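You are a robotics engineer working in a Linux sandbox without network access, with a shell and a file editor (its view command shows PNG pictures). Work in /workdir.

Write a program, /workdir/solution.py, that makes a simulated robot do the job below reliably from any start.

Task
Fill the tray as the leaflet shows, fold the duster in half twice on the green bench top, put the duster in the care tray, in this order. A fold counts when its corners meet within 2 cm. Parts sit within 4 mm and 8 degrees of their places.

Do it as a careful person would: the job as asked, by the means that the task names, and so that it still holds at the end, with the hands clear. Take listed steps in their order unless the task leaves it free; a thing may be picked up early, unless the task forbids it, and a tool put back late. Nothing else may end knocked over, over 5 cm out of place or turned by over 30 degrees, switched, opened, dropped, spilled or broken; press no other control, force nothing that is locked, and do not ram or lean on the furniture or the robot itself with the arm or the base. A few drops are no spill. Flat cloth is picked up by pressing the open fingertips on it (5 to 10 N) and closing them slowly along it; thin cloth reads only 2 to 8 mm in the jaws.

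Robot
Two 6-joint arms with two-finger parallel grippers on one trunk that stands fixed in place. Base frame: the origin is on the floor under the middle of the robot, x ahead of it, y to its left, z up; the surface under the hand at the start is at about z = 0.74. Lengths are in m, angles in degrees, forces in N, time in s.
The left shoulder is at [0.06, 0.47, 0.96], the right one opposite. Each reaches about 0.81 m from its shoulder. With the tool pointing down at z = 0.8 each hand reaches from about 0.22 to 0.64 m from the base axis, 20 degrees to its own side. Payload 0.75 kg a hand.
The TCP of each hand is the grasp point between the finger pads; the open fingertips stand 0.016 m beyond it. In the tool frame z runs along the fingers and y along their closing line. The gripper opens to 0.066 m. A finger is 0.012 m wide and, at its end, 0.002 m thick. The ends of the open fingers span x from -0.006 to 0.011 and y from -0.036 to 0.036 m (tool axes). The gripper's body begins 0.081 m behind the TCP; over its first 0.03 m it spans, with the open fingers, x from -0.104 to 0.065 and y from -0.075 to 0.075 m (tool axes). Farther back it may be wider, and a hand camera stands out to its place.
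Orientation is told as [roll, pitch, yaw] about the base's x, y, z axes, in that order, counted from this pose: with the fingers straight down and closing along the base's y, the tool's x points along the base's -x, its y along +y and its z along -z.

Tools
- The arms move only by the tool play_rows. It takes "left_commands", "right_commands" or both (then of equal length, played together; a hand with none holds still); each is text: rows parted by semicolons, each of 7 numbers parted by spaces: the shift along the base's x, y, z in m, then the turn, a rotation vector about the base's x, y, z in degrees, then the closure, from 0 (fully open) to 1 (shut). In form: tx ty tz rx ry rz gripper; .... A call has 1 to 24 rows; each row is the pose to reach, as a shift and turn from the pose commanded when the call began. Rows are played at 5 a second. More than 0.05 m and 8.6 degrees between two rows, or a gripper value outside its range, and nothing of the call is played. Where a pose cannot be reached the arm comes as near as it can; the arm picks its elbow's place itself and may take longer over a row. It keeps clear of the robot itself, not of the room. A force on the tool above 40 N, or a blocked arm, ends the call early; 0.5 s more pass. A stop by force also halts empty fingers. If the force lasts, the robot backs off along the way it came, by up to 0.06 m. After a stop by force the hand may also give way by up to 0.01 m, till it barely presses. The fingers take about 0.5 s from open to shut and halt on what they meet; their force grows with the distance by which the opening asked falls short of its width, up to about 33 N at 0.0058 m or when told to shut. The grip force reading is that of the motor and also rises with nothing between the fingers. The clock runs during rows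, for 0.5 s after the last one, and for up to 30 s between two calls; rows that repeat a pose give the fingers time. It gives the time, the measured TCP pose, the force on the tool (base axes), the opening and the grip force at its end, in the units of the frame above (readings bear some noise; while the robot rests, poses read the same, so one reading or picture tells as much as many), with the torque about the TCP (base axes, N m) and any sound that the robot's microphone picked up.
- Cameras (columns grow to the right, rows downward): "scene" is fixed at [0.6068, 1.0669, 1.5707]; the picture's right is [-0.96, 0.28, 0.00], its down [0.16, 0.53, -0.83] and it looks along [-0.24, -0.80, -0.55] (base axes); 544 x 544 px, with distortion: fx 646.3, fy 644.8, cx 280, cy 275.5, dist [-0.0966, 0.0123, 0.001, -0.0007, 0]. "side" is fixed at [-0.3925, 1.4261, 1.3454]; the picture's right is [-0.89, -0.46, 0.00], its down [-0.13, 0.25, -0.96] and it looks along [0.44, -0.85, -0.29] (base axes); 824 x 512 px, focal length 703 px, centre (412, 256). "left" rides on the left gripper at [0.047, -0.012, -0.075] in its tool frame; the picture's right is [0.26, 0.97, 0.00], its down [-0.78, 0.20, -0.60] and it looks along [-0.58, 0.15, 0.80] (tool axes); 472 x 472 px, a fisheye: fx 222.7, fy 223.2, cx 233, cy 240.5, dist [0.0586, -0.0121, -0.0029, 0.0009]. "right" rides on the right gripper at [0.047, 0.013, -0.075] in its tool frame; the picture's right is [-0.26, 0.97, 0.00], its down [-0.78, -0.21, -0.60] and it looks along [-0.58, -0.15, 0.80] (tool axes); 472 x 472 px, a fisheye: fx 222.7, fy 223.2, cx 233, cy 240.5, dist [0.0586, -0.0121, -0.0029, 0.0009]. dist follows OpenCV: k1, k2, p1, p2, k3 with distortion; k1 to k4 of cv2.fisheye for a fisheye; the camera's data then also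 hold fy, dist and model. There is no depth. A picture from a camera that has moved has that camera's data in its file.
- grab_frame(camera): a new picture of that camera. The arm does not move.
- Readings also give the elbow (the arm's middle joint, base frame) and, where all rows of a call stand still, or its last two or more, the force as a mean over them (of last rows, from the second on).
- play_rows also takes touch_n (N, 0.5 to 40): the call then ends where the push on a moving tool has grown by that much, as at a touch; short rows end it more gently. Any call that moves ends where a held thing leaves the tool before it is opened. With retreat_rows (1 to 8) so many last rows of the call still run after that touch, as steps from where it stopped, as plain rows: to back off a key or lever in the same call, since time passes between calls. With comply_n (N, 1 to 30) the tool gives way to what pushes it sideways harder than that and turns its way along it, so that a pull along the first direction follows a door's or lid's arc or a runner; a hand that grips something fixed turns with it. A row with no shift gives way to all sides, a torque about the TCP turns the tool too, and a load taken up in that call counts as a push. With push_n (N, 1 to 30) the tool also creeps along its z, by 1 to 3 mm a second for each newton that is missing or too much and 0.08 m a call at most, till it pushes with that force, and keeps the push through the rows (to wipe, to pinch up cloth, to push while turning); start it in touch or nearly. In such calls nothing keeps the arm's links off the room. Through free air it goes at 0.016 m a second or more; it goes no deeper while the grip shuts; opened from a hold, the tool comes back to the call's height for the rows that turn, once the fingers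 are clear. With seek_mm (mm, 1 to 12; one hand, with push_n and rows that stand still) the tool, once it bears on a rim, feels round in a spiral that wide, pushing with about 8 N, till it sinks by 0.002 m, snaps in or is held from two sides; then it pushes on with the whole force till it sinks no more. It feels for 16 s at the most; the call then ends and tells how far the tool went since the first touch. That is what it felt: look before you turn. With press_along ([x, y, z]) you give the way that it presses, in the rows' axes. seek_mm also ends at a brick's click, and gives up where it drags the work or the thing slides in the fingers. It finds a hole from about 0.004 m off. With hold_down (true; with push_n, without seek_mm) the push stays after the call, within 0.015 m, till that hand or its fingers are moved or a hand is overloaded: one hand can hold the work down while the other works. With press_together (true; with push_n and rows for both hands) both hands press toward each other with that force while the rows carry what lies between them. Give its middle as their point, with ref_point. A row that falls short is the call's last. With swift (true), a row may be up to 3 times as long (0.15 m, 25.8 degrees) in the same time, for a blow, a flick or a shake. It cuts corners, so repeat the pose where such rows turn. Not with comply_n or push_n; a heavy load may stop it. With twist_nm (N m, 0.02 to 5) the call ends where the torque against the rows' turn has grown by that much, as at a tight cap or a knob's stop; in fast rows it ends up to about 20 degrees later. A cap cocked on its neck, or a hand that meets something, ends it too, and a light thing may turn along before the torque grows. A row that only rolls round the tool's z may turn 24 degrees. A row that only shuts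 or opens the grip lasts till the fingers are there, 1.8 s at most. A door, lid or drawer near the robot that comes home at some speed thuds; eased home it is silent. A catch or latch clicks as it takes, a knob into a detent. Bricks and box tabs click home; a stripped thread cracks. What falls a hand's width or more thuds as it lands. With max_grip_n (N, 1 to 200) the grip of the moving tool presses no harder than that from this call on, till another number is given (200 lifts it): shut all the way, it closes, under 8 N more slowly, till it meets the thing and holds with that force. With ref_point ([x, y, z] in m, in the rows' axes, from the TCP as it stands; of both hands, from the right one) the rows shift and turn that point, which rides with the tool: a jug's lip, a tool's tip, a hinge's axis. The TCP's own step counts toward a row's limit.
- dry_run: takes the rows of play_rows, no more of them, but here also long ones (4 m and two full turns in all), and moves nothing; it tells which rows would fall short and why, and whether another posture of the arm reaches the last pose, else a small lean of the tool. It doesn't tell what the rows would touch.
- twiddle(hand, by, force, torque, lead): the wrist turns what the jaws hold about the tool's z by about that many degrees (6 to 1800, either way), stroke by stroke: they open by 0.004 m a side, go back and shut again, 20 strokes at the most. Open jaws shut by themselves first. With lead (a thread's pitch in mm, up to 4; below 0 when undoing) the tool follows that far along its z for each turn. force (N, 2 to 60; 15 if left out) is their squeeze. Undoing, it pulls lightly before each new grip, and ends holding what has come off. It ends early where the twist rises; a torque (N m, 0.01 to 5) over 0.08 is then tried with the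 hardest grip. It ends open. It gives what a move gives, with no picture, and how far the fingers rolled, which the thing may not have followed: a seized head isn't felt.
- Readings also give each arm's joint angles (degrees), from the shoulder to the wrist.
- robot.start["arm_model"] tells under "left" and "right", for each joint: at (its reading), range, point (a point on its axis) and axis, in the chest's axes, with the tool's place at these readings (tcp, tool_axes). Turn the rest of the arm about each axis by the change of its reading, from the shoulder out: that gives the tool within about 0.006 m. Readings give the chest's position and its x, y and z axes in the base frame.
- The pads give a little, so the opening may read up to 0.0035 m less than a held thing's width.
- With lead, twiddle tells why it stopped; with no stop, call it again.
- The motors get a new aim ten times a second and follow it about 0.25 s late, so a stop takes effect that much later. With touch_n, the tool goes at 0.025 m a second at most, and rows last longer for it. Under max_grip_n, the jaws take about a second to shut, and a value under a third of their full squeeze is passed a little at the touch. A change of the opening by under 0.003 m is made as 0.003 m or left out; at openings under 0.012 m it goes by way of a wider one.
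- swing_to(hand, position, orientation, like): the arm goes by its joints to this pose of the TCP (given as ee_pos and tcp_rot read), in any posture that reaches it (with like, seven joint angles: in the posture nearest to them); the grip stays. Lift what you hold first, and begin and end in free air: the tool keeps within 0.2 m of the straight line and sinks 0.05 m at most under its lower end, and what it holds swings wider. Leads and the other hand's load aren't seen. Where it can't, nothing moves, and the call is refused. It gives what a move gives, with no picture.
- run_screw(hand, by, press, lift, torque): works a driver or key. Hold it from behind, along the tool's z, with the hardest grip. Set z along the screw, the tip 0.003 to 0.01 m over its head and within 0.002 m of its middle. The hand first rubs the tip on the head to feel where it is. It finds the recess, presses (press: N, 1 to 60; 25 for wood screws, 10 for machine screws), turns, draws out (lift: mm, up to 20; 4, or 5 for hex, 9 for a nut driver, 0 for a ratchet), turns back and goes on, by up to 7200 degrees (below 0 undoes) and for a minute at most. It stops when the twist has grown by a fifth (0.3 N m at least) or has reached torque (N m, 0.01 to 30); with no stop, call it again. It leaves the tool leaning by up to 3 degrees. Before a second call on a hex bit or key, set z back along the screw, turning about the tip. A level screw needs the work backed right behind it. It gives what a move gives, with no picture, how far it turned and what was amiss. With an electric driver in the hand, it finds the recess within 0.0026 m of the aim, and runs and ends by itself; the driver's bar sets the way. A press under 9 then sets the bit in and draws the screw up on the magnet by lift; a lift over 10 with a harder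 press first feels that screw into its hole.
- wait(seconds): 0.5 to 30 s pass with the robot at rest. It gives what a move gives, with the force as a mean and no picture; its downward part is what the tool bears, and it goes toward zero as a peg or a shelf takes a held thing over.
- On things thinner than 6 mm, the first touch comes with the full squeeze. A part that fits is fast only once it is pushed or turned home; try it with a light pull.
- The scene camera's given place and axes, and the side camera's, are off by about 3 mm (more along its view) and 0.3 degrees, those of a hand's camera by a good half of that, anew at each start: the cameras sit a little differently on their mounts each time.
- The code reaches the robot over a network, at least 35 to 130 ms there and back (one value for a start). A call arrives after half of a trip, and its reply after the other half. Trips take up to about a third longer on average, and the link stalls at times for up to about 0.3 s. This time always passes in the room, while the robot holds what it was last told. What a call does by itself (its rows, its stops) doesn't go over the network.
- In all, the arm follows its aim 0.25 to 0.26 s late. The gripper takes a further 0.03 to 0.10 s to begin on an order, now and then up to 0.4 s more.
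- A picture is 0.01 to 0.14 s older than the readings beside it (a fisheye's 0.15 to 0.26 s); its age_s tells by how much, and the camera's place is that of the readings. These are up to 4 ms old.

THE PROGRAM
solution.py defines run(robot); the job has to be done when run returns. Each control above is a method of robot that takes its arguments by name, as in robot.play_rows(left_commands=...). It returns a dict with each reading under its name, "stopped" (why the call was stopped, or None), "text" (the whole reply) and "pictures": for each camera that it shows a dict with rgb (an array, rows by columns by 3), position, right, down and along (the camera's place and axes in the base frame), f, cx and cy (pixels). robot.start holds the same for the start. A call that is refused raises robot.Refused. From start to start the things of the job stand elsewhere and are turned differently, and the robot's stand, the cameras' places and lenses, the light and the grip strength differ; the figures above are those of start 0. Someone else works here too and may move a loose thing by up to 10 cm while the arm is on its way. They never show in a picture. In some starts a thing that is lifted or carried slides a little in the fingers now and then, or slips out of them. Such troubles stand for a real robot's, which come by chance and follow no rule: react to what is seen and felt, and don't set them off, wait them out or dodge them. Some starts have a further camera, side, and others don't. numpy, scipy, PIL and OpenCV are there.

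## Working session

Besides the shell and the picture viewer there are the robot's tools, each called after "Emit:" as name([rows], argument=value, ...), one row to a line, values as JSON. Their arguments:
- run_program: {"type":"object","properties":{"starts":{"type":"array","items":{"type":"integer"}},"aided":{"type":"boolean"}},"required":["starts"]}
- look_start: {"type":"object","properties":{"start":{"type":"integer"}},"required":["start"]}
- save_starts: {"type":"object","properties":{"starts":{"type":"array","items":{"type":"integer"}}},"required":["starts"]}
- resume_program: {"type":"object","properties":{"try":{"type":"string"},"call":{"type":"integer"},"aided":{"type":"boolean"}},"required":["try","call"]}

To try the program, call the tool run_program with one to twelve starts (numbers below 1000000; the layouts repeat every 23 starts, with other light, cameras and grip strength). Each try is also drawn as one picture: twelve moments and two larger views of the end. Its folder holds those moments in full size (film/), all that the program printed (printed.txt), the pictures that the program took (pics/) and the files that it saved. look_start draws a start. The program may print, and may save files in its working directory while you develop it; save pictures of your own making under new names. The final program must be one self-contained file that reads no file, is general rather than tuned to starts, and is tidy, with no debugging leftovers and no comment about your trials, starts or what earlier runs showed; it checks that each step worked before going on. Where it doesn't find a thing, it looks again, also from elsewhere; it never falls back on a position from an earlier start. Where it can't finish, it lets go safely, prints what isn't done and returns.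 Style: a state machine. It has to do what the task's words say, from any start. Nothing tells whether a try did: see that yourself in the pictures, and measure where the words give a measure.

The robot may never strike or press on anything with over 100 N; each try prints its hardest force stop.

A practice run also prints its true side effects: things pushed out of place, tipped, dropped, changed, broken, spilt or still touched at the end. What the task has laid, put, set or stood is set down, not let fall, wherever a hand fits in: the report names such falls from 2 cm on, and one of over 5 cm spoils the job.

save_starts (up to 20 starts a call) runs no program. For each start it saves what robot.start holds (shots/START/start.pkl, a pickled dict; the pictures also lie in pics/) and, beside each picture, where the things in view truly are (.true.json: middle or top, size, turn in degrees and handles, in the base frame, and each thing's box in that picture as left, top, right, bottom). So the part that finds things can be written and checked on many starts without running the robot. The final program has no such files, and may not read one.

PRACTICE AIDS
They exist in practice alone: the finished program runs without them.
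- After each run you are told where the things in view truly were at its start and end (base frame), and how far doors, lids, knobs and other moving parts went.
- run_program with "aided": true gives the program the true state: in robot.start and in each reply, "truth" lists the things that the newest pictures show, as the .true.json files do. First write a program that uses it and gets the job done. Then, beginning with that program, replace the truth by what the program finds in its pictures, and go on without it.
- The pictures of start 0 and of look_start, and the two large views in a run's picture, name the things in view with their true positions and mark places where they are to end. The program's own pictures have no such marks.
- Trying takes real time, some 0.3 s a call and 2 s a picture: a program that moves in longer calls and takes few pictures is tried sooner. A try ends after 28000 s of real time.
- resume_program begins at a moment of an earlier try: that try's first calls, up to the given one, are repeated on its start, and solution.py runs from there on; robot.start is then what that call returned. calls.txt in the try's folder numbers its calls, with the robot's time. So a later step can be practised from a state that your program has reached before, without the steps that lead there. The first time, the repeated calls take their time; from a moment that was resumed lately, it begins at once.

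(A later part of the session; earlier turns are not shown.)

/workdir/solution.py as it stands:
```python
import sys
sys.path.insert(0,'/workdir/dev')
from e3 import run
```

```bash
cd /workdir; cat src/s3b_outline.py src/s5_cloth.py src/s9_main.py
```

```text
# ---------------------------------------------------------------- the duster as it lies

SIDE = 0.288                      # the duster's side


class Tip:
    """A point of the outline that may be one of the duster's corners."""

    def __init__(self, ring, index):
        around = np.roll(ring, -index, axis=0)
        self.pos = at(around[0])
        self.angles = [wrap(heading(around[-n] - around[0]) - heading(around[n] - around[0]) - 180) + 180 for n in (6, 12, 25)]
        self.inward = heading(unit(around[15] - around[0]) + unit(around[-15] - around[0]))
        self.bent = sum(from_line(side, side[0], side[-1]).max() for side in (around[3:30], around[-30:-3]))
        near, middle, _ = self.angles
        self.odds = np.exp(-(max(near - 105, 0) / 25) ** 2 - (max(middle - 97, 0) / 20) ** 2) / (1 + (self.bent / 0.012) ** 2)


class Outline:
    """The duster's outline on the bench, put together from pictures."""

    STEP, FIRST = 0.002, np.array([0.14, -0.7])
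    GRID = np.stack(np.meshgrid(np.arange(0.14, 0.82, STEP), np.arange(-0.7, 0.66, STEP), [BENCH_Z + 0.001]), axis=-1)[:, :, 0]

    def __init__(self, pictures):
        votes, weights = np.zeros(self.GRID.shape[:2]), np.full(self.GRID.shape[:2], 1e-9)
        for picture in pictures:
            pixels = picture.pixels(self.GRID)
            cloth = picture.like(COLOUR["cloth"])
            other = np.maximum(picture.like(COLOUR["bench"]), picture.like(COLOUR["wood"]))
            weight = sample(picture.open, pixels) * (0.3 / np.linalg.norm(self.GRID - picture.pos, axis=2)) ** 6
            votes, weights = votes + weight * sample(cloth - np.maximum(other, 0.25), pixels), weights + weight
        self.known = weights > 0.01
        mask = np.uint8((votes > 0) & self.known)
        contours, _ = cv2.findContours(cv2.morphologyEx(mask, cv2.MORPH_CLOSE, np.ones((3, 3))), cv2.RETR_EXTERNAL, cv2.CHAIN_APPROX_NONE)
        contour = max(contours, key=cv2.contourArea, default=np.zeros((1, 1, 2), np.int32))
        self.area = cv2.contourArea(contour) * self.STEP ** 2
        self.found = self.area > 0.006
        if not self.found:
            return
        self.mask = cv2.drawContours(0 * mask, [contour], 0, 1, -1)
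        self.middle = at(self.GRID[self.mask > 0].mean(axis=0))
        self.unseen = self.GRID[(cv2.dilate(self.mask, np.ones((5, 5))) > 0) & ~self.known]
        points = contour[:, 0] if cv2.contourArea(contour, True) > 0 else contour[::-1, 0]
        points = sum(np.roll(points, n, axis=0) for n in (-1, 0, 1)) / 3 * self.STEP + self.FIRST
        run = np.cumsum(np.linalg.norm(points - np.roll(points, 1, axis=0), axis=1))
        self.ring = np.stack([np.interp(np.arange(0, run[-1], self.STEP), run, c, period=run[-1]) for c in points.T], axis=1)

    def covers(self, point):
        column, row = np.round((np.asarray(point[:2]) - self.FIRST) / self.STEP).astype(int)
        return bool(self.mask[row, column])

    def tips(self):
        ahead, behind = (np.roll(self.ring, n, axis=0) - self.ring for n in (-8, 8))
        sharp = (unit(ahead) * unit(behind)).sum(axis=1) - 2 * (ahead[:, 0] * behind[:, 1] < ahead[:, 1] * behind[:, 0])
        peak = sharp >= np.max([np.roll(sharp, n) for n in range(-10, 11)], axis=0)
        return [Tip(self.ring, i) for i in np.flatnonzero(peak & (sharp > -0.87))]

    def quad(self):
        """Four corners that span the outline, anticlockwise, and how far the outline strays from their sides."""
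        corners = cv2.boxPoints(cv2.minAreaRect(self.ring.astype(np.float32))).astype(float)
        corners = corners[np.argsort([heading(c - self.middle[:2]) for c in corners])]
        for _ in range(3):
            away = np.array([from_line(self.ring, a, b) for a, b in zip(corners, np.roll(corners, -1, axis=0))])
            lines = []
            for i in range(4):
                own = self.ring[away.argmin(axis=0) == i]
                if len(own) < 10:
                    return np.array([at(c) for c in corners]), 1.0
                dx, dy, x, y = cv2.fitLine(own.astype(np.float32), cv2.DIST_L1, 0, 1e-4, 1e-3)[:, 0]
                lines.append(np.cross([x, y, 1], [x + dx, y + dy, 1]))
            meets = np.cross(np.roll(lines, 1, axis=0), lines)
            corners = meets[:, :2] / (meets[:, 2:] + 1e-12)
        return np.array([at(c) for c in corners]), float(away.min(axis=0).max())


class Folding:
    """Spreads the duster, folds it and puts it into the tray."""

    def __init__(self, body, site):
        self.body, self.site = body, site
        self.outline = None
        self.grasps = {}          # the tip that each hand is to take
        self.rounds = 0
        self.random = np.random.default_rng(0)

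    @property
    def place(self):
        """The middle of the spot where the duster is spread."""
        site = self.site
        y = max(0.0, apply(site.tray.frame, np.array([[1, 1, 0], [-1, 1, 0]]) * np.r_[TRAY.HALF, 0])[:, 1].max() + SIDE / 2 + 0.04)
        edge = site.edge.pos[0] + (y - site.edge.pos[1]) * site.edge.frame[0, 1] if site.edge else 0.27
        return at((edge + 0.035 + SIDE / 2, y))

    def leaning(self, arm, pos, yaw):
        """The TCP at pos, leaning away from the shoulder as far as the reach asks."""
        poses = (tool(pos, yaw, lean, arm.azimuth(pos)) for lean in range(0, 90, 2))
        return next((hand for hand in poses if arm.stretch(hand) < arm.LONGEST - 0.005), tool(pos, yaw, 80, arm.azimuth(pos)))

    def level(self, arm, pos, closing):
        """A pose over pos with both fingertips on the bench and the closing line near a heading; None if out of reach."""
        azimuth = arm.azimuth(pos)
        side = wrap(closing - 90 - azimuth, 180)
        for share in (1, 0.8, 0.6, 0.4, 0.2, 0):
            for lean in range(0, int(25 + 20 * (1 - share * abs(side) / 90)), 2):
                hand = tool(pos, azimuth + share * side, lean)
                hand = shifted(hand, -TIP * hand[:3, 2])
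                if arm.reaches(hand) and arm.reaches(shifted(hand, UP * 0.06)):
                    return hand
        return None

    def view(self, arm, spot, distance, yaw):
        """A pose from which the hand's camera has the spot in the middle of its free view."""
        for lean in range(0, 60, 3):
            hand = tool(spot, yaw, lean, arm.azimuth(spot)) @ pose([-0.047, 0, 0.075 - distance])
            if arm.reaches(hand):
                break
        return hand

    def look(self, spot):
        """Looks the duster over from above with both hands, till its whole outline is known."""
        body, pictures = self.body, []
        for attempt in range(4):
            turned = (0, 0, 30, -30)[attempt]
            middle = at((np.clip(spot[0], 0.3, 0.6), np.clip(spot[1], -0.3, 0.3)))
            body.go({arm: [raised(arm.pose, 0.12), (self.view(arm, middle + [0, 0.13 * side, 0], 0.38, turned), FULL_OPEN)]
                     for arm, side in zip(body.arms, (1, -1))}, rest=2)
            pictures += [body.picture(arm) for arm in body.arms]
            self.outline = outline = Outline(pictures)
            if outline.found and not len(outline.unseen):
                break
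            spot = (outline.middle + outline.unseen.mean(axis=0)) / 2 if outline.found else at((0.45, 0.25 * (-1) ** attempt))
        if not outline.found:
            raise Setback("the duster was not found")
        return outline

    def pinch(self, arm, hand, opening):
        """Presses the open fingertips on the cloth and closes them along it."""
        body = self.body
        body.go({arm: [(shifted(hand, UP * 0.04), opening), shifted(hand, UP * 0.028)]}, step=0.02, rest=1)
        body.come_down(arm, shifted(hand, UP * 0.014), within=0.002, tries=3)
        body.shift({arm: [-UP * depth for depth in np.arange(0.005, 0.04, 0.005)]}, touch_n=4)
        for _ in range(3):
            if not body.play({arm: [(arm.reading, width) for width in np.r_[np.linspace(arm.width, 0, 9)[1:], 0]]}, push_n=6):
                break
        body.shift({arm: [UP * 0.01, UP * 0.02, UP * 0.028]})
        if not self.holds(arm):
            raise Setback("the fingers did not catch the duster")

    @staticmethod
    def holds(arm):
        return 0.0005 < arm.width < 0.02

    def carry(self, paths, **options):
        self.body.go(paths, rest=1, **options)
        if not all(self.holds(arm) for arm in paths):
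            raise Setback("the duster slipped out of the fingers")

    def release(self, arms, opening=0.03):
        body = self.body
        body.grip({arm: opening for arm in arms}, rest=2)
        body.shift({arm: [UP * h for h in np.arange(0.015, 0.11, 0.015)] for arm in arms})

    def tip_grasp(self, arm, tip):
        return self.level(arm, tip.pos + 0.017 * along(tip.inward), tip.inward)

    def spread(self):
        """Looks how the duster lies and chooses the next step to get it flat."""
        body, site = self.body, self.site
        self.rounds += 1
        seen = site.CELLS[site.yellow]
        outline = self.look(self.outline.middle if self.outline and self.outline.found else np.median(seen, axis=0) if len(seen) else self.place)
        corners, stray = outline.quad()
        sides = np.linalg.norm(corners - np.roll(corners, 1, axis=0), axis=1)
        if stray < 0.016 and np.abs(sides - SIDE).max() < 0.016:
            if dist(outline.middle, self.place) < 0.04 and abs(wrap(heading(corners[1] - corners[0]), 90)) < 12:
                return State.FOLD
        tips = [tip for tip in outline.tips() if tip.pos[0] > self.place[0] - SIDE / 2 - 0.025]
        hands = {(arm, tip): self.tip_grasp(arm, tip) for arm in body.arms for tip in tips}
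        worth = {key: (key[1].odds + 0.05) * self.random.uniform(0.7, 1) * (1 - (180 - tilt(hand)) / 100)
                 for key, hand in hands.items() if hand is not None}
        pairs = [(worth[body.left, a] * worth[body.right, b] * np.interp(dist(a.pos, b.pos) / SIDE, [0.6, 0.9, 1.03, 1.08], [0.3, 1, 1, 0], 0), a, b)
                 for a in tips for b in tips if (body.left, a) in worth and (body.right, b) in worth and a.pos[1] > b.pos[1] - 0.03]
        score, a, b = max(pairs, key=lambda pair: pair[0], default=(0, None, None))
        if score > 0.02 and outline.area > 0.3 * SIDE ** 2:
            self.grasps = {body.left: hands[body.left, a], body.right: hands[body.right, b]}
            return State.HANG
        if not worth:
            raise Setback("the duster is out of reach")
        arm, tip = max(worth, key=worth.get)
        self.grasps = {arm: hands[arm, tip]}
        return State.DRAG

    def take(self):
        body = self.body
        for arm in body.arms:
            if arm not in self.grasps:
                body.park(arm)
        body.go({arm: [raised(arm.pose, 0.12), (shifted(hand, UP * 0.07), 0.04)] for arm, hand in self.grasps.items()}, rest=1)
        for arm, hand in self.grasps.items():
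            self.pinch(arm, hand, 0.04)

    def drag(self):
        """Lets the duster hang from one tip and draws it out along the bench."""
        self.take()
        (arm, hand), = self.grasps.items()
        side, place, yaw = np.sign(arm.shoulder[1]), self.place, heading(hand[:3, 1]) - 90
        course = [(-0.13, 0.43), (-0.13, 0.43), (-0.13, 0.39), (-0.06, 0.24), (0.06, 0.1), (0.2, 0.035)]
        spots = [arm.pos + UP * 0.2] + [at((place[0] - 0.03, place[1] + side * y), height) for y, height in course]
        self.carry({arm: [self.leaning(arm, spot, yaw if i == 0 else arm.azimuth(spot)) for i, spot in enumerate(spots)]}, step=0.03)
        self.release([arm])
        self.outline.middle = place
        return State.SPREAD

    def hang(self):
        """Lets the duster hang between both hands and lays it out away from the robot."""
        body, place = self.body, self.place
        self.take()
        across = body.left.pos - body.right.pos
        start, span, turned = (body.left.pos + body.right.pos) / 2, dist(across[:2], 0), 90 - heading(across)
        yaws = {arm: heading(arm.pose[:3, 1]) - 90 for arm in body.arms}
        last = {arm: np.clip(wrap(yaws[arm] + turned), *bounds) for arm, bounds in zip(body.arms, ((-100, 30), (-30, 100)))}

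        def both(course):
            return {arm: [self.leaning(arm, middle + side * width / 2 * along(90 - turned * (1 - share)), yaws[arm] + share * (last[arm] - yaws[arm]))
                          for middle, width, share in course] for arm, side in zip(body.arms, (1, -1))}

        near = place[0] - SIDE / 2
        top = at((near - 0.01, place[1]), 0.34)
        self.carry(both([(start + UP * 0.12, span, 0)] + [(at(start, 0.26) * (1 - s) + top * s, span, s) for s in (0.25, 0.5, 0.75, 1)]), step=0.03)
        body.move(both([(top, SIDE - 0.035, 1)]), step=0.005, touch_n=6)
        span = dist(body.left.pos, body.right.pos)
        course = [(-0.01, 0.3), (0.06, 0.19), (0.16, 0.09), (SIDE - 0.02, 0.035)]
        self.carry(both([(at((near + x, place[1]), height), span, 1) for x, height in course]), step=0.03)
        self.release(body.arms)
        self.outline.middle = place
        return State.SPREAD


# ---------------------------------------------------------------- the state machine

class Job:
    SETBACKS = 5

    def __init__(self, robot):
        self.body = Body(robot)
        self.site = Site(self.body)
        self.filling = filling = Filling(self.body, self.site)
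        self.folding = folding = Folding(self.body, self.site)
        self.handlers = {State.SURVEY: filling.survey, State.CHOOSE: filling.choose, State.SEARCH: filling.search,
                         State.PICK: filling.pick, State.RELAY: filling.relay, State.INSERT: filling.insert,
                         State.CHECK: filling.check, State.SPREAD: folding.spread, State.DRAG: folding.drag,
                         State.HANG: folding.hang, State.FOLD: lambda: State.DONE}

    def run(self):
        state, setbacks, steps = State.SURVEY, 0, 0
        while state is not State.DONE and setbacks < self.SETBACKS and steps < 60:
            steps += 1
            try:
                state = self.handlers[state]()
            except Setback as setback:
                setbacks += 1
                print(f"{state.name.lower()}: {str(setback)[:90]}")
                state = self.filling.recover()


def run(robot):
    Job(robot).run()
```

```bash
cd /workdir; cat src/s3_site.py src/s4_parts.py
```

```text
# ---------------------------------------------------------------- the bench

class Load:
    """A part in a hand: its frame is in the tool's, with y along the closing line."""

    def __init__(self, arm, part, frame):
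        self.arm, self.part, self.frame = arm, part, frame

    @property
    def pose(self):
        return self.arm.pose @ self.frame

    @property
    def gripped(self):
        return self.arm.width > self.part.radius

    def hand_for(self, frame):
        return frame @ inverse(self.frame)


class Site:
    """What the hand cameras have shown of the bench."""

    CELLS = np.stack(np.meshgrid(np.arange(0.2, 0.8, 0.01), np.arange(-0.8, 0.66, 0.01)), axis=-1).reshape(-1, 2)
    CLOTH_HEIGHT = 0.065

    def __init__(self, body):
        self.body, self.atlas = body, Atlas(body.arms)
        self.bare = np.zeros(len(self.CELLS), bool)
        self.yellow = np.zeros(len(self.CELLS), bool)
        self.parts = []           # the marks of the parts that are still on the bench
        self.tray = self.edge = None
        self.tray_touched = False
        self.tray_seen = None     # the tray's frame in the last picture
        self.filled = 0           # how many of the leaflet's steps are done
        self.load = None

    def look(self, arm, hunt=False):
        """Takes a picture and notes what it shows; gives it and the marks of the parts in it."""
        picture = self.body.picture(arm)
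        if self.load and self.load.arm is arm:
            self.see_load(picture)
        tray = self.see_tray(picture, hunt)
        fits = self.see_parts(picture)
        edge = picture.find_bench_edge() if picture.pos[0] < 0.45 else None
        known = self.parts + [m for m in (self.edge, None if self.tray_touched else self.tray) if m]
        everything = fits + [fit for fit in (tray, edge) if fit]
        marks = dict(zip(everything, self.atlas.add(picture, everything, known)))
        self.tray_seen = tray and tray.frame
        if tray:
            self.tray, self.tray_touched = marks[tray], False
        if edge:
            self.edge = marks[edge]
        seen = [marks[fit] for fit in fits]
        self.parts = seen + [m for m in self.parts if m not in seen and not self.is_gone(m, picture, seen)]
        self.see_ground(picture)
        return picture, seen

    def see_load(self, picture):
        load = self.load
        guess = picture.hand @ load.frame
        fit = picture.fit(load.part, guess, [0.002, 0.0005, 0.002, 0.6, 2, 0.01], (5, 3, 2))
        if not fit.good(0.7):
            slid = [nudged(guess, np.r_[-drop * UP, 0, 0, 0]) @ pose(UP * load.part.grip, turn([0, lean, 0])) @ pose(-UP * load.part.grip)
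                    for drop in (0, 0.006, 0.012) for lean in (-16, -8, 0, 8, 16)]
            others = [picture.fit(load.part, frame, [0.004, 0.0005, 0.004, 0.6, 6, 0.01], (10, 7, 5, 3, 2)) for frame in slid]
            fit = max([fit] + others, key=lambda f: f.share)
        if fit.good():
            load.frame = inverse(picture.hand) @ fit.frame
        picture.hide(apply(picture.hand @ load.frame, load.part.hull()))

    def see_tray(self, picture, hunt):
        fit = None
        if self.tray and dist(self.tray.pos[:2], picture.pos[:2]) < 0.3:
            shown = picture.open.copy()
            for step in range(self.filled):
                picture.hide(apply(self.tray.frame @ TRAY.seat(step), TRAY.POCKETS[step][0].hull()))
            fit = picture.fit_tray(self.tray.frame)
            picture.open = shown
        return fit or (picture.find_tray() if hunt else None)

    def see_parts(self, picture):
        def where(points):
            near = np.linalg.norm(points - picture.pos[:2], axis=1) < min(0.3, 1.5 * (picture.pos[2] - BENCH_Z))
            return near & (points[:, 0] > 0.2) & (points[:, 0] < 0.7) & (self.from_tray(points) > 0.005)

        wanted = [pocket[0] for pocket in TRAY.POCKETS[self.filled + bool(self.load):]]
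        slack = [0.004, 0.004, 0.004, 3, 3, 0.01]
        found = [fit for part in PARTS if part in wanted for fit in picture.search(part, [pose(at((0, 0)))], where, slack)
                 if fit.good(0.65 if part is CORK else 0.6)]
        again = [picture.fit_part(m.shape, m.frame, slack) for m in self.parts if where(m.pos[None, :2])[0]]
        found = [fit for fit in found + [f for f in again if f.good(0.65) and f.rate > 0.35] if tilt(fit.frame) < 12]
        fits = []
        for fit in sorted(found, key=lambda f: -f.rate * f.share):
            apart = all(dist(fit.pos, f.pos) > 0.8 * (fit.shape.radius + f.shape.radius) for f in fits)
            if apart and sum(f.shape is fit.shape for f in fits) < wanted.count(fit.shape):
                fits.append(fit)
        return fits

    def is_gone(self, mark, picture, seen):
        if any(dist(mark.pos, m.pos) < mark.shape.radius + m.shape.radius + 0.005 for m in seen):
            return True
        axis = apply(mark.frame, UP * np.linspace(0.2, 0.9, 4)[:, None] * mark.shape.height)
        green = sample(picture.like(COLOUR["bench"]), picture.pixels(axis)) > 0.6
        return dist(mark.pos[:2], picture.pos[:2]) < 0.2 and picture.sees(axis).all() and green.all()

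    def see_ground(self, picture):
        for mark in self.parts:
            picture.hide(apply(mark.frame, mark.shape.hull()))
        points = np.c_[self.CELLS, np.full(len(self.CELLS), BENCH_Z)]
        slant = np.linalg.norm(self.CELLS - picture.pos[:2], axis=1) / (picture.pos[2] - BENCH_Z)
        shown, pixels = picture.sees(points), picture.pixels(points)
        bare, yellow = (sample(picture.like(COLOUR[name]), pixels) > 0.4 for name in ("bench", "cloth"))
        steep = shown & (slant < 0.7)
        self.bare[steep], self.yellow[steep] = bare[steep], yellow[steep]
        self.bare |= shown & bare & (slant < 1.5)
        self.yellow &= ~self.bare & (self.from_tray(self.CELLS) > 0.01)

    def from_tray(self, points):
        """How far these points (x, y) lie outside the tray."""
        if not self.tray:
            return np.ones(len(points))
        local = (points - self.tray.pos[:2]) @ self.tray.frame[:2, :2]
        return (np.abs(local) - TRAY.HALF).max(axis=1)

    def obstacles(self, but=None):
        """Rows of x, y, radius and height."""
        parts = [[*m.pos[:2], m.shape.radius, m.shape.height] for m in self.parts if m is not but]
        cloth = [[*cell, -0.01, self.CLOTH_HEIGHT] for cell in self.CELLS[self.yellow]]
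        tray = [[*cell, 0.005, TRAY.HEIGHT] for cell in self.CELLS[np.abs(self.from_tray(self.CELLS) + 0.005) < 0.006]]
        return np.array(parts + cloth + tray + [[9, 9, 0, 0]])


# ---------------------------------------------------------------- the states

class State(Enum):
    SURVEY = auto()
    CHOOSE = auto()
    SEARCH = auto()
    PICK = auto()
    RELAY = auto()
    INSERT = auto()
    CHECK = auto()
    SPREAD = auto()
    DRAG = auto()
    HANG = auto()
    FOLD = auto()
    DONE = auto()


class Filling:
    """Puts the parts into their pockets. Only the right hand reaches the tray, so the left one hands parts on by the bench."""

    # Where each hand looks from: x, y, height, yaw and lean.
    VIEWS = {"left": [(0.33, 0.42, 0.21, -15, 0), (0.52, 0.44, 0.21, 25, 10), (0.50, 0.24, 0.23, -45, 10),
                      (0.32, 0.25, 0.18, 15, -5), (0.33, 0.08, 0.21, -60, 0), (0.44, 0.03, 0.23, -20, 20)],
             "right": [(0.42, 0.0, 0.23, 25, 15), (0.33, -0.14, 0.19, 55, 0), (0.45, -0.27, 0.25, 0, 0), (0.38, -0.5, 0.25, -25, 0)]}

    def __init__(self, body, site):
        self.body, self.site = body, site
        self.arm = self.mark = self.grasp = None
        self.direct = False       # whether the planned grasp suits the pocket
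        self.searches = self.tries = 0

    @property
    def part(self):
        return TRAY.POCKETS[self.site.filled][0]

    def tour(self, arm, shift=(0, 0), turned=0):
        self.body.park(self.body.other(arm))
        for x, y, height, yaw, lean in self.VIEWS[arm.side]:
            self.body.move({arm: [raised(arm.pose, 0.145), (tool(at(np.add((x, y), shift), height), yaw + turned, lean), FULL_OPEN)]}, rest=1)
            yield

    def survey(self):
        """Finds the things, and with them how the hands truly stand."""
        body, site = self.body, self.site
        for arm in body.arms:
            for _ in self.tour(arm):
                if not arm.camera_shift.any():
                    shift = body.picture(arm).camera_shift()
                    arm.camera_shift = arm.camera_shift if shift is None else shift
                site.look(arm, hunt=arm is body.right and not site.tray and arm.pos[1] < -0.2)
        if not site.tray:
            raise Setback("the tray was not found")
        for x, height, yaw in ((0.08, 0.15, 30), (-0.03, 0.2, -20)):
            body.travel(body.right, tool(apply(site.tray.frame, [x, 0, height]), yaw, 5))
            site.look(body.right, hunt=True)
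        return State.CHOOSE

    def opening(self, part):
        return min(FULL_OPEN, 2 * part.radius + 0.026)

    def grasps(self, arm, pos, leans, but=None):
        """The grasps of the part at pos that are in reach, best first: the room round the fingers, and the pose."""
        obstacles = self.site.obstacles(but)
        obstacles = obstacles[np.linalg.norm(obstacles[:, :2] - pos[:2], axis=1) < 0.2]
        bulk, rated = Fingers(self.opening(self.part)).bulk(), []
        for rank, lean in enumerate(leans):
            for side in range(-75, 76, 15):
                yaw = arm.azimuth(pos) + side
                hand = tool(pos + UP * self.part.grip + 0.003 * along(yaw), yaw, lean)
                if arm.reaches(hand) and arm.reaches(shifted(hand, UP * 0.1)):
                    points = apply(hand, bulk)[:, None]
                    aside = np.linalg.norm(points[..., :2] - obstacles[:, :2], axis=2) - obstacles[:, 2]
                    room = np.maximum(aside, points[..., 2] - BENCH_Z - obstacles[:, 3]).min(initial=0.025)
                    rated.append((room - 0.00006 * abs(side) - 0.003 * rank, room, hand))
        return [r[1:] for r in sorted(rated, key=lambda r: -r[0])]

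    def pocket_lean(self):
        """The least lean with which the right hand reaches the pocket."""
        seat = self.site.tray.frame @ TRAY.seat(self.site.filled)
        hand = lambda lean: seat @ tool(UP * (self.part.grip + 0.05), 0, lean)
        return next((lean for lean in range(0, 35, 5) if self.body.right.reaches(hand(lean))), 35)

    def choose(self):
        """Picks the next part of the leaflet, a hand and a grasp."""
        body, site = self.body, self.site
        if site.filled == len(TRAY.POCKETS):
            return State.SPREAD
        marks = [m for m in site.parts if m.shape is self.part]
        if not marks:
            return State.SEARCH
        self.mark = mark = max(marks, key=lambda m: (min(m.quality, 0.5), -m.pos[1]))
        leans = (15, 25, 35, 45, 0, 55)
        options = [(min(room, 0.012) + bonus, arm, hand, bonus > 0)
                   for arm, choice, bonus in ((body.right, [self.pocket_lean()], 0.005), (body.left, leans, 0), (body.right, leans, -0.002))
                   for room, hand in self.grasps(arm, mark.pos, choice, mark)]
        for _, self.arm, self.grasp, self.direct in sorted(options, key=lambda o: -o[0])[:25]:
            body.park(body.other(self.arm))
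            if body.can_reach(self.arm, self.grasp):
                return State.PICK
        raise Setback(f"the {self.part.name} is out of reach")

    def search(self):
        """Looks the bench over again, each time from other places."""
        self.searches += 1
        sign = (-1) ** self.searches
        for arm in self.body.arms:
            for _ in self.tour(arm, (0.02 * sign, 0.04 * sign), 20 * sign):
                if any(m.shape is self.part for m in self.site.look(arm)[1]):
                    return State.CHOOSE
        raise Setback(f"the {self.part.name} was not found")

    def still_there(self, planned):
        """Looks whether the chosen part stands where the grasp was planned."""
        seen = [m for m in self.site.look(self.arm)[1] if m.shape is self.part and dist(m.pos, planned) < 0.012]
        if seen:
            self.mark = seen[0]
        return bool(seen)

    def pick(self):
        body, site, arm, part = self.body, self.site, self.arm, self.part
        planned, back = self.mark.pos, along(heading(self.grasp[:3, 1]) + 90)
        body.travel(arm, shifted(self.grasp, UP * (part.height - part.grip + 0.08) + 0.01 * back))
        seen = self.still_there(planned)
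        if seen or self.mark in site.parts:
            above = shifted(self.grasp, self.mark.pos - planned + UP * (part.height - part.grip + TIP + 0.012))
            body.go({arm: [(above, self.opening(part))]}, step=0.02, rest=1)
            seen = self.still_there(planned)
        if not seen:
            site.parts = [m for m in site.parts if m is not self.mark]
            body.go({arm: [raised(arm.pose, 0.17)]}, rest=1)
            site.look(arm)
            return State.CHOOSE
        grasp = shifted(self.grasp, self.mark.pos - planned)
        body.come_down(arm, shifted(grasp, UP * (part.height - part.grip + TIP + 0.005)), within=0.002, tries=3)
        if not body.move({arm: [shifted(grasp, UP * 0.008)]}, step=0.005, touch_n=6):
            body.move({arm: [shifted(grasp, UP * 0.001)]}, step=0.004, touch_n=6)
        if dist(arm.pos, grasp[:3, 3]) > 0.007:
            raise Setback(f"the fingers met something at the {part.name}")
        body.grip({arm: 0}, rest=3)
        site.parts.remove(self.mark)
        frame = inverse(arm.pose) @ pose(self.mark.pos, turn(UP * (heading(grasp[:3, 1]) - 90)))
        frame[1, 3] = 0
        site.load = Load(arm, part, frame)
        if abs(arm.width - 2 * part.radius + 0.001) > 0.005:
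            raise Setback(f"the fingers missed the {part.name}")
        self.carry([shifted(site.load.pose, UP * 0.035)], step=0.015)
        site.look(arm)
        return State.INSERT if self.direct else State.RELAY

    def carry(self, frames, **options):
        """Takes the held part through these poses."""
        load = self.site.load
        self.body.go({load.arm: [load.hand_for(frame) for frame in frames]}, rest=1, **options)
        if not load.gripped:
            raise Setback(f"the {load.part.name} slipped out of the fingers")

    def carry_over(self, frames):
        """Carries the part to these poses in turn, just clear of all that stands in the way."""
        load, obstacles = self.site.load, self.site.obstacles()
        frames = [pose(load.pose[:3, 3], turn(UP * heading(load.pose[:3, 0])))] + frames
        aside = np.min([from_line(obstacles[:, :2], a[:2, 3], b[:2, 3]) for a, b in zip(frames, frames[1:])], axis=0) - obstacles[:, 2]
        reach = load.part.radius + 0.025 + 0.6 * np.maximum(obstacles[:, 3] - 0.03, 0)
        level = obstacles[aside < reach, 3].max(initial=0.005) + 0.03
        self.carry([raised(frame, level) for frame in frames], step=0.03)

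    def free_spot(self):
        """A pose for the held part on the bare bench, where both its hand and the right one reach it."""
        site, load, right = self.site, self.site.load, self.body.right
        x, y = site.CELLS.T
        spots = site.CELLS[site.bare & (x > 0.275) & (x < 0.5) & (y > -0.35) & (y < 0.2)]
        taken = np.vstack([site.obstacles()[:, :3], np.c_[site.CELLS, 0 * x][~site.bare & (x < 0.6) & (np.abs(y + 0.07) < 0.36)]])
        room = (np.linalg.norm(spots[:, None] - taken[:, :2], axis=2) - taken[:, 2]).min(axis=1) - load.part.radius
        score = np.minimum(room, 0.06) - 0.05 * np.linalg.norm(spots - load.pose[:2, 3], axis=1)
        lean = self.pocket_lean()
        for i in np.argsort(-score):
            spot = at(spots[i])
            frame = pose(spot, turn(UP * load.arm.azimuth(spot)))
            onward = tool(spot + UP * (load.part.grip + 0.1), right.azimuth(spot), lean)
            if room[i] > 0.01 and right.stretch(onward) < right.LONGEST - 0.012 and load.arm.reaches(load.hand_for(raised(frame, 0.11))):
                return frame
        raise Setback("there is no free spot on the bench")

    def relay(self):
        """Stands the held part where the right hand can take it on."""
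        site, load = self.site, self.site.load
        for _ in range(3):
            spot = self.free_spot()
            self.carry_over([spot])
            site.look(load.arm)
            if from_line(site.obstacles()[:, :2], spot[:2, 3], spot[:2, 3]).min() > load.part.radius + 0.02:
                break
        self.set_down(spot)
        site.look(load.arm)
        return State.CHOOSE

    def set_down(self, spot):
        body, site, load = self.body, self.site, self.site.load
        self.carry([shifted(spot, UP * 0.03), shifted(spot, UP * 0.012)], step=0.015)
        for _ in range(3):
            body.move({load.arm: [load.hand_for(shifted(spot, -UP * 0.008))]}, step=0.004, touch_n=4)
            if load.pose[2, 3] < BENCH_Z + 0.004:
                break
        self.let_go(self.opening(load.part))

    def let_go(self, width):
        body, load = self.body, self.site.load
        body.grip({load.arm: width}, rest=2)
        self.site.load = None
        rise = load.part.height - load.part.grip + TIP + 0.03
        body.shift({load.arm: [UP * h for h in np.linspace(0, rise, 7)[1:]]})
        body.go({load.arm: [(raised(load.arm.pose, 0.145), FULL_OPEN)]}, rest=1)

    def seat(self):
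        """Looks for the tray, from higher up if need be, and gives the pose of the part in its pocket."""
        site = self.site
        site.look(self.body.right)
        if site.tray_seen is not None:
            return site.tray_seen @ TRAY.seat(site.filled)
        for back in (0.08, 0.16):
            self.carry([raised(site.load.pose, 0.12), pose(apply(site.tray.frame, [0.11 - back, 0, 0.18]))])
            site.look(self.body.right, hunt=True)
            if site.tray_seen is not None:
                return None
        raise Setback("the tray is not in sight")

    def insert(self):
        body, site, load = self.body, self.site, self.site.load
        arm = load.arm
        hover = shifted(site.tray.frame @ TRAY.seat(site.filled), UP * 0.05)
        if dist(load.pose[:2, 3], hover[:2, 3]) > 0.02:
            self.carry_over([shifted(hover, -0.09 * site.tray.frame[:3, 0])])
        self.carry([hover], step=0.02)
        for attempt in range(4):
            seat = self.seat()
            if seat is None or dist(seat[:2, 3], load.pose[:2, 3]) > 0.02:
                return State.INSERT
            if attempt and dist(apply(inverse(seat), load.pose[:3, 3])[:2], 0) < 0.0007 + 0.0002 * attempt:
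                break
            body.come_down(arm, load.hand_for(seat @ pose(UP * (TRAY.DEPTH + 0.004))))
        site.tray_touched = True
        rest = lambda: apply(inverse(seat), load.pose[:3, 3])[2]
        body.shift({arm: [-seat[:3, 2] * depth for depth in np.arange(0.004, rest() + 0.009, 0.004)]}, touch_n=5)
        self.tries += 1
        if rest() > 0.0075 and load.gripped and self.tries % 3 == 0:
            body.grip({arm: 0}, rest=3, push_n=8, seek_mm=3)
        if rest() > 0.0075 or not load.gripped:
            body.shift({arm: [UP * 0.015, UP * 0.03, UP * 0.04]})
            raise Setback(f"the {load.part.name} did not go into its pocket")
        self.tries = 0
        self.let_go(min(FULL_OPEN, 2 * load.part.radius + 0.0105))
        return State.CHECK

    def is_seated(self, picture, step):
        seat = self.site.tray_seen @ TRAY.seat(step)
        fit = picture.fit(Sunk(TRAY.POCKETS[step][0]), seat, [0.002, 0.002, 0.004, 3, 3, 0.01], (5, 3, 2), picture.clear)
        miss = inverse(seat) @ fit.frame
        return fit.good(0.5, 15) and dist(miss[:3, 3], 0) < 0.004 and tilt(miss) < 6

    def check(self):
        """Looks whether the part stands in its pocket."""
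        site, arm = self.site, self.body.right
        place = TRAY.POCKETS[site.filled][1]
        site.filled += 1
        for back, aside, yaw in ((0.035, 0, 0), (0.06, -0.03, 25), (0.02, 0.03, -25)):
            self.body.travel(arm, site.tray.frame @ tool([place[0] - back, place[1] + aside, 0.135], yaw, 10), level=0.13)
            picture, _ = site.look(arm, hunt=True)
            if site.tray_seen is not None and self.is_seated(picture, site.filled - 1):
                return State.CHOOSE
        site.filled -= 1
        raise Setback(f"the {self.part.name} does not stand in its pocket")

    def recover(self):
        """After a setback: goes on with a part that is still held, or clears the hands and looks again."""
        body, site, load = self.body, self.site, self.site.load
        if load and load.gripped and abs(load.arm.width - 2 * load.part.radius) < 0.006:
            body.move({load.arm: [load.hand_for(raised(load.pose, 0.055))]}, step=0.02)
            return State.INSERT if self.direct else State.RELAY
        site.load = None
        for arm in body.arms:
            if load and load.gripped:
                body.grip({arm: FULL_OPEN}, rest=2)
            body.move({arm: [raised(arm.pose, 0.17), (raised(arm.pose, 0.17), FULL_OPEN)]}, step=0.025, rest=1)
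        site.look(self.arm or body.left)
        return State.CHOOSE if site.tray else State.SURVEY
```

```bash
cd /workdir; for f in cx rs ev harness e2 e3 tops all; do echo "#### $f"; cat dev/$f.py; done; cat dev/use.sh dev/build.sh; ls runs | tail -30
```

```text
#### cx
"""cloth experiments: survey, parts cleared away with the truth"""
import ev, traceback
from ev import *
from data import NAME
def corners():
    d=ev.REC.thing('duster'); return np.array(d[0]['own_corners']) if d else None
def dus(tag,job=None,cam=None):
    if cam: job.body.call('grab_frame',camera=cam)
    d=ev.REC.thing('duster')
    log('  TRUE',tag,d and (' '.join('(%d %d %d)'%tuple(x) for x in corners()*1000),d[0]['lies_open'],d[0]['top_z']))
def clear(job):
    b=job.body; job.body.call('grab_frame',camera='scene')
    T=[t for t in ev.REC.start['truth']+ev.REC.truth if t['name'] in NAME]; P=[]
    for t in T:
        if all(dist(t['centre'],u['centre'])>0.01 for u in P): P.append(t)
    for k,t in enumerate(sorted(P,key=lambda t:-t['foot_top_z'][1])):
        p=at(t['centre'],NAME[t['name']].grip-0.005); arm=b.left if p[1]>-0.03 else b.right; b.park(b.other(arm)); s=np.sign(arm.shoulder[1])
        h=job.folding.leaning(arm,p,arm.azimuth(p))
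        b.move({arm:[raised(arm.pose,0.14),(raised(h,0.13),FULL_OPEN),h]},step=0.049,rest=1); b.grip({arm:0})
        b.move({arm:[raised(h,0.15),tool([0.3+0.05*k,0.75*s,0.88]),tool([0.3+0.05*k,0.75*s,0.8])]},step=0.049); b.grip({arm:FULL_OPEN},rest=0)
    job.site.parts=[]
def begin(robot):
    job=prepare(robot); job.handlers[State.SURVEY](); clear(job); log('place',job.folding.place*1000)
    def say(s,o,*a):
        c,st=o.quad(); dus('look')
        return 'area %.2f stray %.0f quad %s'%(o.area/SIDE**2,st*1000,(c[:,:2]*1000).ravel())
    spy(Folding,'look',say)
    spy(Folding,'pinch',lambda s,r,arm,*a,**k:'%s %.1f'%(arm.side,arm.width*1000))
    spy(Folding,'spread',lambda s,r:' '.join('%s%s'%(a.side,h[:2,3]*1000) for a,h in s.grasps.items()))
    return job
def flatten(job,n=14):
    state=State.SPREAD
    for _ in range(n):
        try: state=job.handlers[state]()
        except Setback as e:
            job.folding.release(job.body.arms); state=State.SPREAD
        if state is State.FOLD: return True
def crumple(job):
    f=job.folding; b=job.body; r=f.random; o=f.outline
    for _ in range(200):
        p=at(o.middle[:2]+r.uniform(-0.12,0.12,2)); h=f.level(b.left,p,r.uniform(0,180))
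        if o.covers(p) and h is not None: break
    f.grasps={b.left:h}
    try:
        f.take(); q=at((r.uniform(0.38,0.5),r.uniform(0.0,0.25)))
        b.move({b.left:[f.leaning(b.left,x,0) for x in (p+UP*0.3,q+UP*0.33,q+UP*0.12)]})
    except Setback: pass
    f.release([b.left]); o.middle=q
def run(robot):
    job=begin(robot); job.folding.random=np.random.default_rng(int(abs(robot.start['left_ee_pos'][0])*1e4))
    for k in range(2):
        log('FLAT',flatten(job))
        if k==0: crumple(job)
#### rs
"""resumed experiments: the calibration comes from the earlier try"""
from cx import *
import pickle
def resume(robot,run):
    st=calls(run)[0]
    for k in ('arm_model','chest position','chest axes'): robot.start.setdefault(k,st[k])
    job=prepare(robot)
    for h,(e,c) in pickle.load(open(f'/workdir/runs/{run}/cal.pkl','rb')).items():
        a=getattr(job.body,h); a.errors,a.camera_shift=e,c
    return job
class X:
    def __init__(s,robot,run):
        s.job=resume(robot,run); s.b=s.job.body; s.f=s.job.folding; s.L,s.R=s.b.left,s.b.right
    def tr(s,t): dus(t,s.job,'scene'); return corners()
    def tip(s,arm): return apply(arm.pose,[0.0035,0,TIP])
    def pinch(s,arm,h,w,push=6):
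        b=s.b; h=h@pose([-0.0035,0,0])
        b.go({arm:[raised(arm.pose,0.08),(shifted(h,UP*0.04),w)]},rest=1)
        b.come_down(arm,shifted(h,UP*0.014),within=0.0015,tries=3)
        b.shift({arm:[-UP*d for d in np.arange(0.005,0.04,0.005)]},touch_n=4); t0=s.tip(arm)
        for _ in range(3):
            if not b.play({arm:[(arm.reading,x) for x in np.r_[np.arange(arm.width-0.005,0.002,-0.005),0,0]]},push_n=push,press_along=[0,0,-1]): break
        log('pinch',arm.side,'%.1f'%(arm.width*1e3),'aim',apply(h,[0.0035,0,TIP])*1e3,'touch',t0*1e3,'end',s.tip(arm)*1e3)
    def hand(s,arm,p,yaw,lean,toward):
        for l in range(int(lean),80,2):
            h=tool(p,yaw,l,toward)@pose([-0.0035,0,-TIP])
            if arm.reaches(h): break
        return h
    def peek(s,arm,p,d=0.25):
        s.b.go({arm:[raised(arm.pose,0.08),(s.f.view(arm,at(p),d,arm.azimuth(p)),FULL_OPEN)]},rest=2); s.b.picture(arm)
def gaps(c): return ' '.join('%d%d:%.0f'%(i,j,dist(c[i],c[j])*1e3) for i in range(4) for j in range(i) if dist(c[i],c[j])<0.1)
#### ev
"""runs the real program, with a log (log.txt) of states and stops"""
import sol
from sol import *
from harness import *
np.set_printoptions(precision=1,suppress=True,linewidth=200)
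K=np.r_[[1e3]*3,1,1,1]
LOG=None
def log(*a): print('%d %.0f'%(REC.n,REC.clock),*a,file=LOG,flush=True)
def spy(cls,name,say):
    f=getattr(cls,name)
    def g(self,*a,**k):
        r=f(self,*a,**k); t=say(self,r,*a,**k)
        if t: log('  ',name,t)
        return r
    setattr(cls,name,g)
def prepare(robot):
    global LOG,REC
    LOG=open('log.txt','w'); REC=Rec(robot); job=Job(REC)
    def hook(n,k,r):
        if r.get('stopped'): log('     stop',r['stopped'][:110])
        if 'seek_mm' in k: log('     seek',[v for q,v in r.items() if 'went' in q])
    REC.hook=hook
    for s,h in list(job.handlers.items()):
        def g(s=s,h=h):
            log(s.name)
            try: return getattr(h.__self__,h.__name__)() if hasattr(h,'__self__') else h()
            except Setback as e: log('SETBACK',str(e)[:150]); raise
        job.handlers[s]=g
    spy(Body,'come_down',lambda s,r,arm,T,**k:str(offset(T,arm.pose)*K))
    spy(Site,'see_load',lambda s,r,p:str(offset(tool([0,0,0]),inverse(s.load.frame))*K))
    spy(Filling,'choose',lambda s,r:r is State.PICK and '%s %s %s yaw %.0f lean %.0f %s'%(s.part.name,s.arm.side,s.mark.pos[:2]*1000,heading(s.grasp[:3,1])-90,180-tilt(s.grasp),s.direct))
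    spy(Filling,'survey',lambda s,r:' '.join('%s%s%.2f'%(m.shape.name[:2],m.pos[:2]*1000,m.quality) for m in s.site.parts+[s.site.tray]))
    def rel(s,r,width):
        return None
    f0=Body.shift
    def shift(self,steps,**o):
        r=f0(self,steps,**o); st=job.site
        if 'touch_n' in o and st.load and st.tray_seen is not None: log('   in pocket',apply(inverse(st.tray_seen@TRAY.seat(st.filled)),st.load.pose[:3,3])*1000)
        return r
    Body.shift=shift
    spy(Filling,'is_seated',lambda s,r,*a:str(r))
    return job
def run(robot):
    job=prepare(robot); job.run(); log('END',job.site.filled,time.process_time())
#### harness
import pickle, numpy as np, time, glob
class Rec:
    """wraps the robot, records all calls"""
    def __init__(s,robot):
        s._r=robot; s.start=robot.start; s.Refused=robot.Refused; s.truth=robot.start.get('truth'); s.f=open('calls.pkl','wb'); s.n=0; s.clock=robot.start.get('clock',0)
        pickle.dump(robot.start,s.f); s.hook=None
    def __getattr__(s,name):
        def f(**kw):
            r=getattr(s._r,name)(**kw); s.n+=1; s.last=r; s.clock=r.get('clock',s.clock)
            if r.get('truth') is not None: s.truth=r['truth']
            pickle.dump((name,kw,r),s.f); s.f.flush()
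            if s.hook: s.hook(name,kw,r)
            return r
        return f
    def thing(s,n): return [t for t in s.truth if t['name']==n]
def calls(run):
    f=open(glob.glob(f'/workdir/runs/{run}/calls.pkl')[0],'rb'); st=pickle.load(f); L=[]
    try:
        while True: L.append(pickle.load(f))
    except EOFError: pass
    return st,L
#### e2
from rs import *
def run(robot):
    job=resume(robot,'014_start5'); b=job.body; f=job.folding; L,R=b.left,b.right
    def tr(t): dus(t,job,'scene'); return corners()
    def touch(arm,h,w):
        b.go({arm:[raised(arm.pose,0.08),(shifted(h,UP*0.04),w)]},rest=1)
        b.come_down(arm,shifted(h,UP*0.014),within=0.002,tries=3)
        b.shift({arm:[-UP*d for d in np.arange(0.005,0.04,0.005)]},touch_n=4)
    def close(arm):
        for _ in range(3):
            if not b.play({arm:[(arm.reading,x) for x in np.r_[np.linspace(arm.width,0,9)[1:],0]]},push_n=6): break
    def peek(arm,p):
        b.go({arm:[raised(arm.pose,0.08),(f.view(arm,at(p),0.15,arm.azimuth(p)),FULL_OPEN)]},rest=2); b.picture(arm)
    c=tr('start'); m=c.mean(0)
    for arm,i,mode in ((L,1,'hover'),(R,2,'press')):
        u=unit((c[i]-m)*[1,1,0]); peek(arm,c[i]); h=f.level(arm,at(c[i]-0.035*u),heading(u))
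        if mode=='hover':
            b.go({arm:[(shifted(h,UP*0.04),0)]},rest=1); b.come_down(arm,shifted(h,UP*0.004)); log('z',apply(arm.pose,[0,0,TIP])*1e3)
            b.shift({arm:[u*d for d in np.arange(0.008,0.085,0.008)]})
        else:
            touch(arm,h,0); b.shift({arm:[u*d for d in np.arange(0.008,0.085,0.008)]},push_n=1.5)
        log('z',apply(arm.pose,[0,0,TIP])*1e3,arm.force); b.shift({arm:[UP*0.03,UP*0.06]}); c2=tr(mode); peek(arm,c2[i]); b.park(arm)
    for arm,i in ((L,0),(R,3)):
        for w,inset,diag in ((0.03,0.008,1),(0.036,0.005,0)):
            c=tr('before'); u=unit((c[i]-c.mean(0))*[1,1,0]); d=u if diag else np.array([-1.,0,0])
            p=at(c[i]-d*(inset+w/2)-(0 if diag else 0.014*np.sign(u[1])*np.array([0,1,0]))); h=f.level(arm,p,heading(d)); h=h@pose([-0.0035,0,0])
            touch(arm,h,w); close(arm); b.shift({arm:[UP*0.01,UP*0.03,UP*0.05]}); log('width %.1f'%(arm.width*1e3),apply(arm.pose,[0.0035,0,TIP])*1e3); tr('lifted')
            b.shift({arm:[-UP*d for d in np.arange(0.005,0.07,0.005)]},touch_n=3)
            if arm is L:
                b.play({arm:[(arm.reading,x) for x in np.linspace(0,w+0.01,7)[1:]]},push_n=2)
            else:
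                b.grip({arm:0.008}); b.shift({arm:[d*s+UP*0.002 for s in np.arange(0.008,0.05,0.008)]})
            log('z',apply(arm.pose,[0,0,TIP])*1e3,arm.force)
            b.shift({arm:[UP*0.03,UP*0.06]}); c=tr('after'); peek(arm,c[i])
        b.park(arm)
#### e3
from rs import *
def run(robot):
    x=X(robot,'014_start2'); b,f,L,R=x.b,x.f,x.L,x.R
    c=x.tr('start'); m=c.mean(0); o=c[np.argsort([heading(q-m) for q in c])]   # near-right, far-right, far-left, near-left
    u=unit((o[1]-o[0])*[1,1,0]); v=np.cross(UP,u)
    P={R:at((o[0]+o[1])/2+0.016*v),L:at(o[3]+u*0.144-0.016*v)}
    for a,p in P.items(): x.pinch(a,f.level(a,p,heading(u)),0.04); x.tr('pinched'); b.picture(a)
    span=dist(x.tip(L),x.tip(R))
    def both(C): return {a:[x.hand(a,at((X_,s*span/2),z),-90*s,l,-20*s) for X_,z,l in C] for a,s in ((L,1),(R,-1))}
    b.go({a:[shifted(a.pose,UP*0.14)] for a in P},step=0.02)
    b.go(both([(0.5,0.17,20)]),step=0.02,rest=3); x.tr('hanging')
    b.go(both([(0.49,0.13,25),(0.44,0.08,30),(0.37,0.035,30),(0.30,0.012,30)]),step=0.02,rest=2); x.tr('laid'); log(x.tip(L)*1e3,x.tip(R)*1e3)
    b.grip({L:0.012,R:0.012},rest=2); b.shift({a:[-a.pose[:3,2]*d for d in (0.01,0.025,0.04,0.07)] for a in P}); c=x.tr('fold1'); log(gaps(c))
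    x.peek(L,(0.38,0.08)); b.park(L); x.peek(R,(0.38,-0.08))
    mid=c.mean(0); p=at(mid[:2]-[0.07,0]); x.pinch(R,f.level(R,p,90),0.04); x.tr('pinched'); b.picture(R)
    b.go({R:[shifted(R.pose,UP*0.13),x.hand(R,at((0.37,0.06),0.17),0,20,70)]},step=0.02,rest=3); x.tr('hanging'); b.picture(R)
    b.go({R:[x.hand(R,at((0.37,y),z),0,l,70) for y,z,l in ((0.05,0.13,25),(0,0.08,30),(-0.07,0.035,30),(-0.14,0.014,30))]},step=0.02,rest=2); x.tr('laid')
    b.grip({R:0.014},rest=2); b.shift({R:[-R.pose[:3,2]*d for d in (0.01,0.025,0.04,0.07)]}); c=x.tr('fold2'); log(gaps(c))
    x.peek(R,(0.37,-0.07))
#### tops
"""tops.py cols run:n,n -> top-down maps of the looks that ended at call n (all looks if 'all')"""
import sys,re
from data import *
from base import mont,wr
class Run:
    def __init__(s,run):
        s.name=run; s.st,s.L=calls(run); s.arms={h:Arm(h,s.st) for h in('left','right')}
        f=f'/workdir/runs/{run}/cal.pkl'
        try:
            for h,(e,c) in pickle.load(open(f,'rb')).items(): s.arms[h].errors,s.arms[h].camera_shift=e,c
        except FileNotFoundError:
            from replay import Replay,Stop
            job=Job(Replay(run)); job.filling.survey(); s.arms={a.side:a for a in job.body.arms}
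            pickle.dump({h:(a.errors,a.camera_shift) for h,a in s.arms.items()},open(f,'wb'))
        s.log=open(f'/workdir/runs/{run}/log.txt').read().splitlines()
    def pic(s,n):
        for name,k,r in s.L[n-1::-1]:
            if 'left_ee_pos' in r:
                for a in s.arms.values(): a.read(r)
                break
        name,k,r=s.L[n-1]; p=Picture(r['pictures'][k['camera']],s.arms[k['camera']]); p.truth=r.get('truth'); p.i=n
        d=[t for t in p.truth or [] if t['name']=='duster']; p.corners=np.array(d[0]['own_corners']) if d else None
        return p
    def group(s,n):
        P=[]
        while s.L[n-1][0]=='grab_frame' or (s.L[n-2][0]=='grab_frame' and s.L[n-3][0]=='grab_frame'):
            if s.L[n-1][0]=='grab_frame' and s.L[n-1][1]['camera'] in s.arms: P.append(s.pic(n))
            n-=1
        return P
    def looks(s): return [int(l.split()[0]) for l in s.log if ' look area' in l]
def top(P,mid,half=0.2,res=0.001,z=0.741):
    X,Y=np.meshgrid(np.arange(half,-half,-res)+mid[0],np.arange(half,-half,-res)+mid[1],indexing='ij'); G=np.dstack([X,Y,0*X+z])
    W=0;I=0
    for p in P:
        u=p.pixels(G); w=(sample(p.open,u)+1e-4)*(0.3/np.linalg.norm(G-p.pos,axis=2))**30; W=W+w; I=I+w[...,None]*sample(p.rgb,u)
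    return np.uint8(I/W[...,None]),lambda q:(int((mid[1]+half-q[1])/res),int((mid[0]+half-q[0])/res))
def show(R,n,half=0.2,res=0.001,mid=None):
    P=R.group(n); o=Outline(P); im,px=top(P,o.middle if mid is None else mid,half,res)
    for q in o.ring[::2]: cv2.circle(im,px(q),0,(255,0,0),-1)
    for t in o.tips(): cv2.putText(im,'%d'%(t.odds*100),px(t.pos),0,0.45,(255,255,255),1)
    c=[p.corners for p in P if p.corners is not None]
    for q in (c[0] if c else []): cv2.circle(im,px(q),3,(0,0,255),-1)
    cv2.putText(im,f'{R.name[9:]}:{n}',(3,14),0,0.5,(255,0,255),2); return im
if __name__=='__main__':
    cols=int(sys.argv[1]); ims=[]
    for a in sys.argv[2:]:
        run,idx=a.split(':'); R=Run(run.replace('s','_start'))
        for n in (R.looks()[:int(idx[3:] or 99)] if idx.startswith('all') else eval('['+idx+']')): ims.append(show(R,n,res=0.4*cols/1600))
    wr(mont(ims,cols))
#### all
"""all.py cols run [first last]: all pictures; scene cropped round the duster, hand pictures turned upright"""
import sys
from harness import *
from base import *
cols=int(sys.argv[1]); S=1600//cols; ims=[]
for arg in sys.argv[2:]:
  run,_,idx=arg.partition(':'); st,L=calls(run.replace('s','_start')); want=eval('[*%s]'%idx) if 'range' in idx else eval('[%s]'%idx)
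  for i,(n,k,r) in enumerate(L):
    if n=='grab_frame' and (not want or i+1 in want):
        p=r['pictures'][k['camera']]; im=p['rgb']
        if k['camera'] in('scene','side'):
            d=[t for t in r['truth'] if t['name']=='duster']; c=np.array(d[0]['centre']) if d else np.array([0.42,0,0.78]); cam=Cam(p)
            u=cam.project(c); h=int(0.2*cam.f[0]/np.linalg.norm(c-cam.pos)); im=cv2.getRectSubPix(im,(2*h,2*h),tuple(map(float,u)))
        else: im=np.ascontiguousarray(im[0:340,66:406][::-1,::-1])
        im=cv2.resize(im,(S,S),interpolation=cv2.INTER_CUBIC); cv2.putText(im,f'{run[4:]}:{i+1}',(3,14),0,0.5,(255,0,255),2); ims.append(im)
wr(mont(ims,cols))
#!/bin/sh
printf "import sys\nsys.path.insert(0,'/workdir/dev')\nfrom $1 import run\n" > /workdir/solution.py
#!/bin/sh
cd /workdir/src; cat $(LC_ALL=C ls s*.py) > /workdir/dev/sol.py
010_start10
010_start3
011_start0
011_start1
011_start10
011_start11
012_start10
012_start11
012_start12
012_start15
012_start16
012_start2
012_start20
012_start3
012_start4
012_start5
012_start7
012_start9
013_start1
014_start0
014_start12
014_start13
014_start16
014_start18
014_start2
014_start5
014_start9
015_start5
016_start5
017_start2
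```

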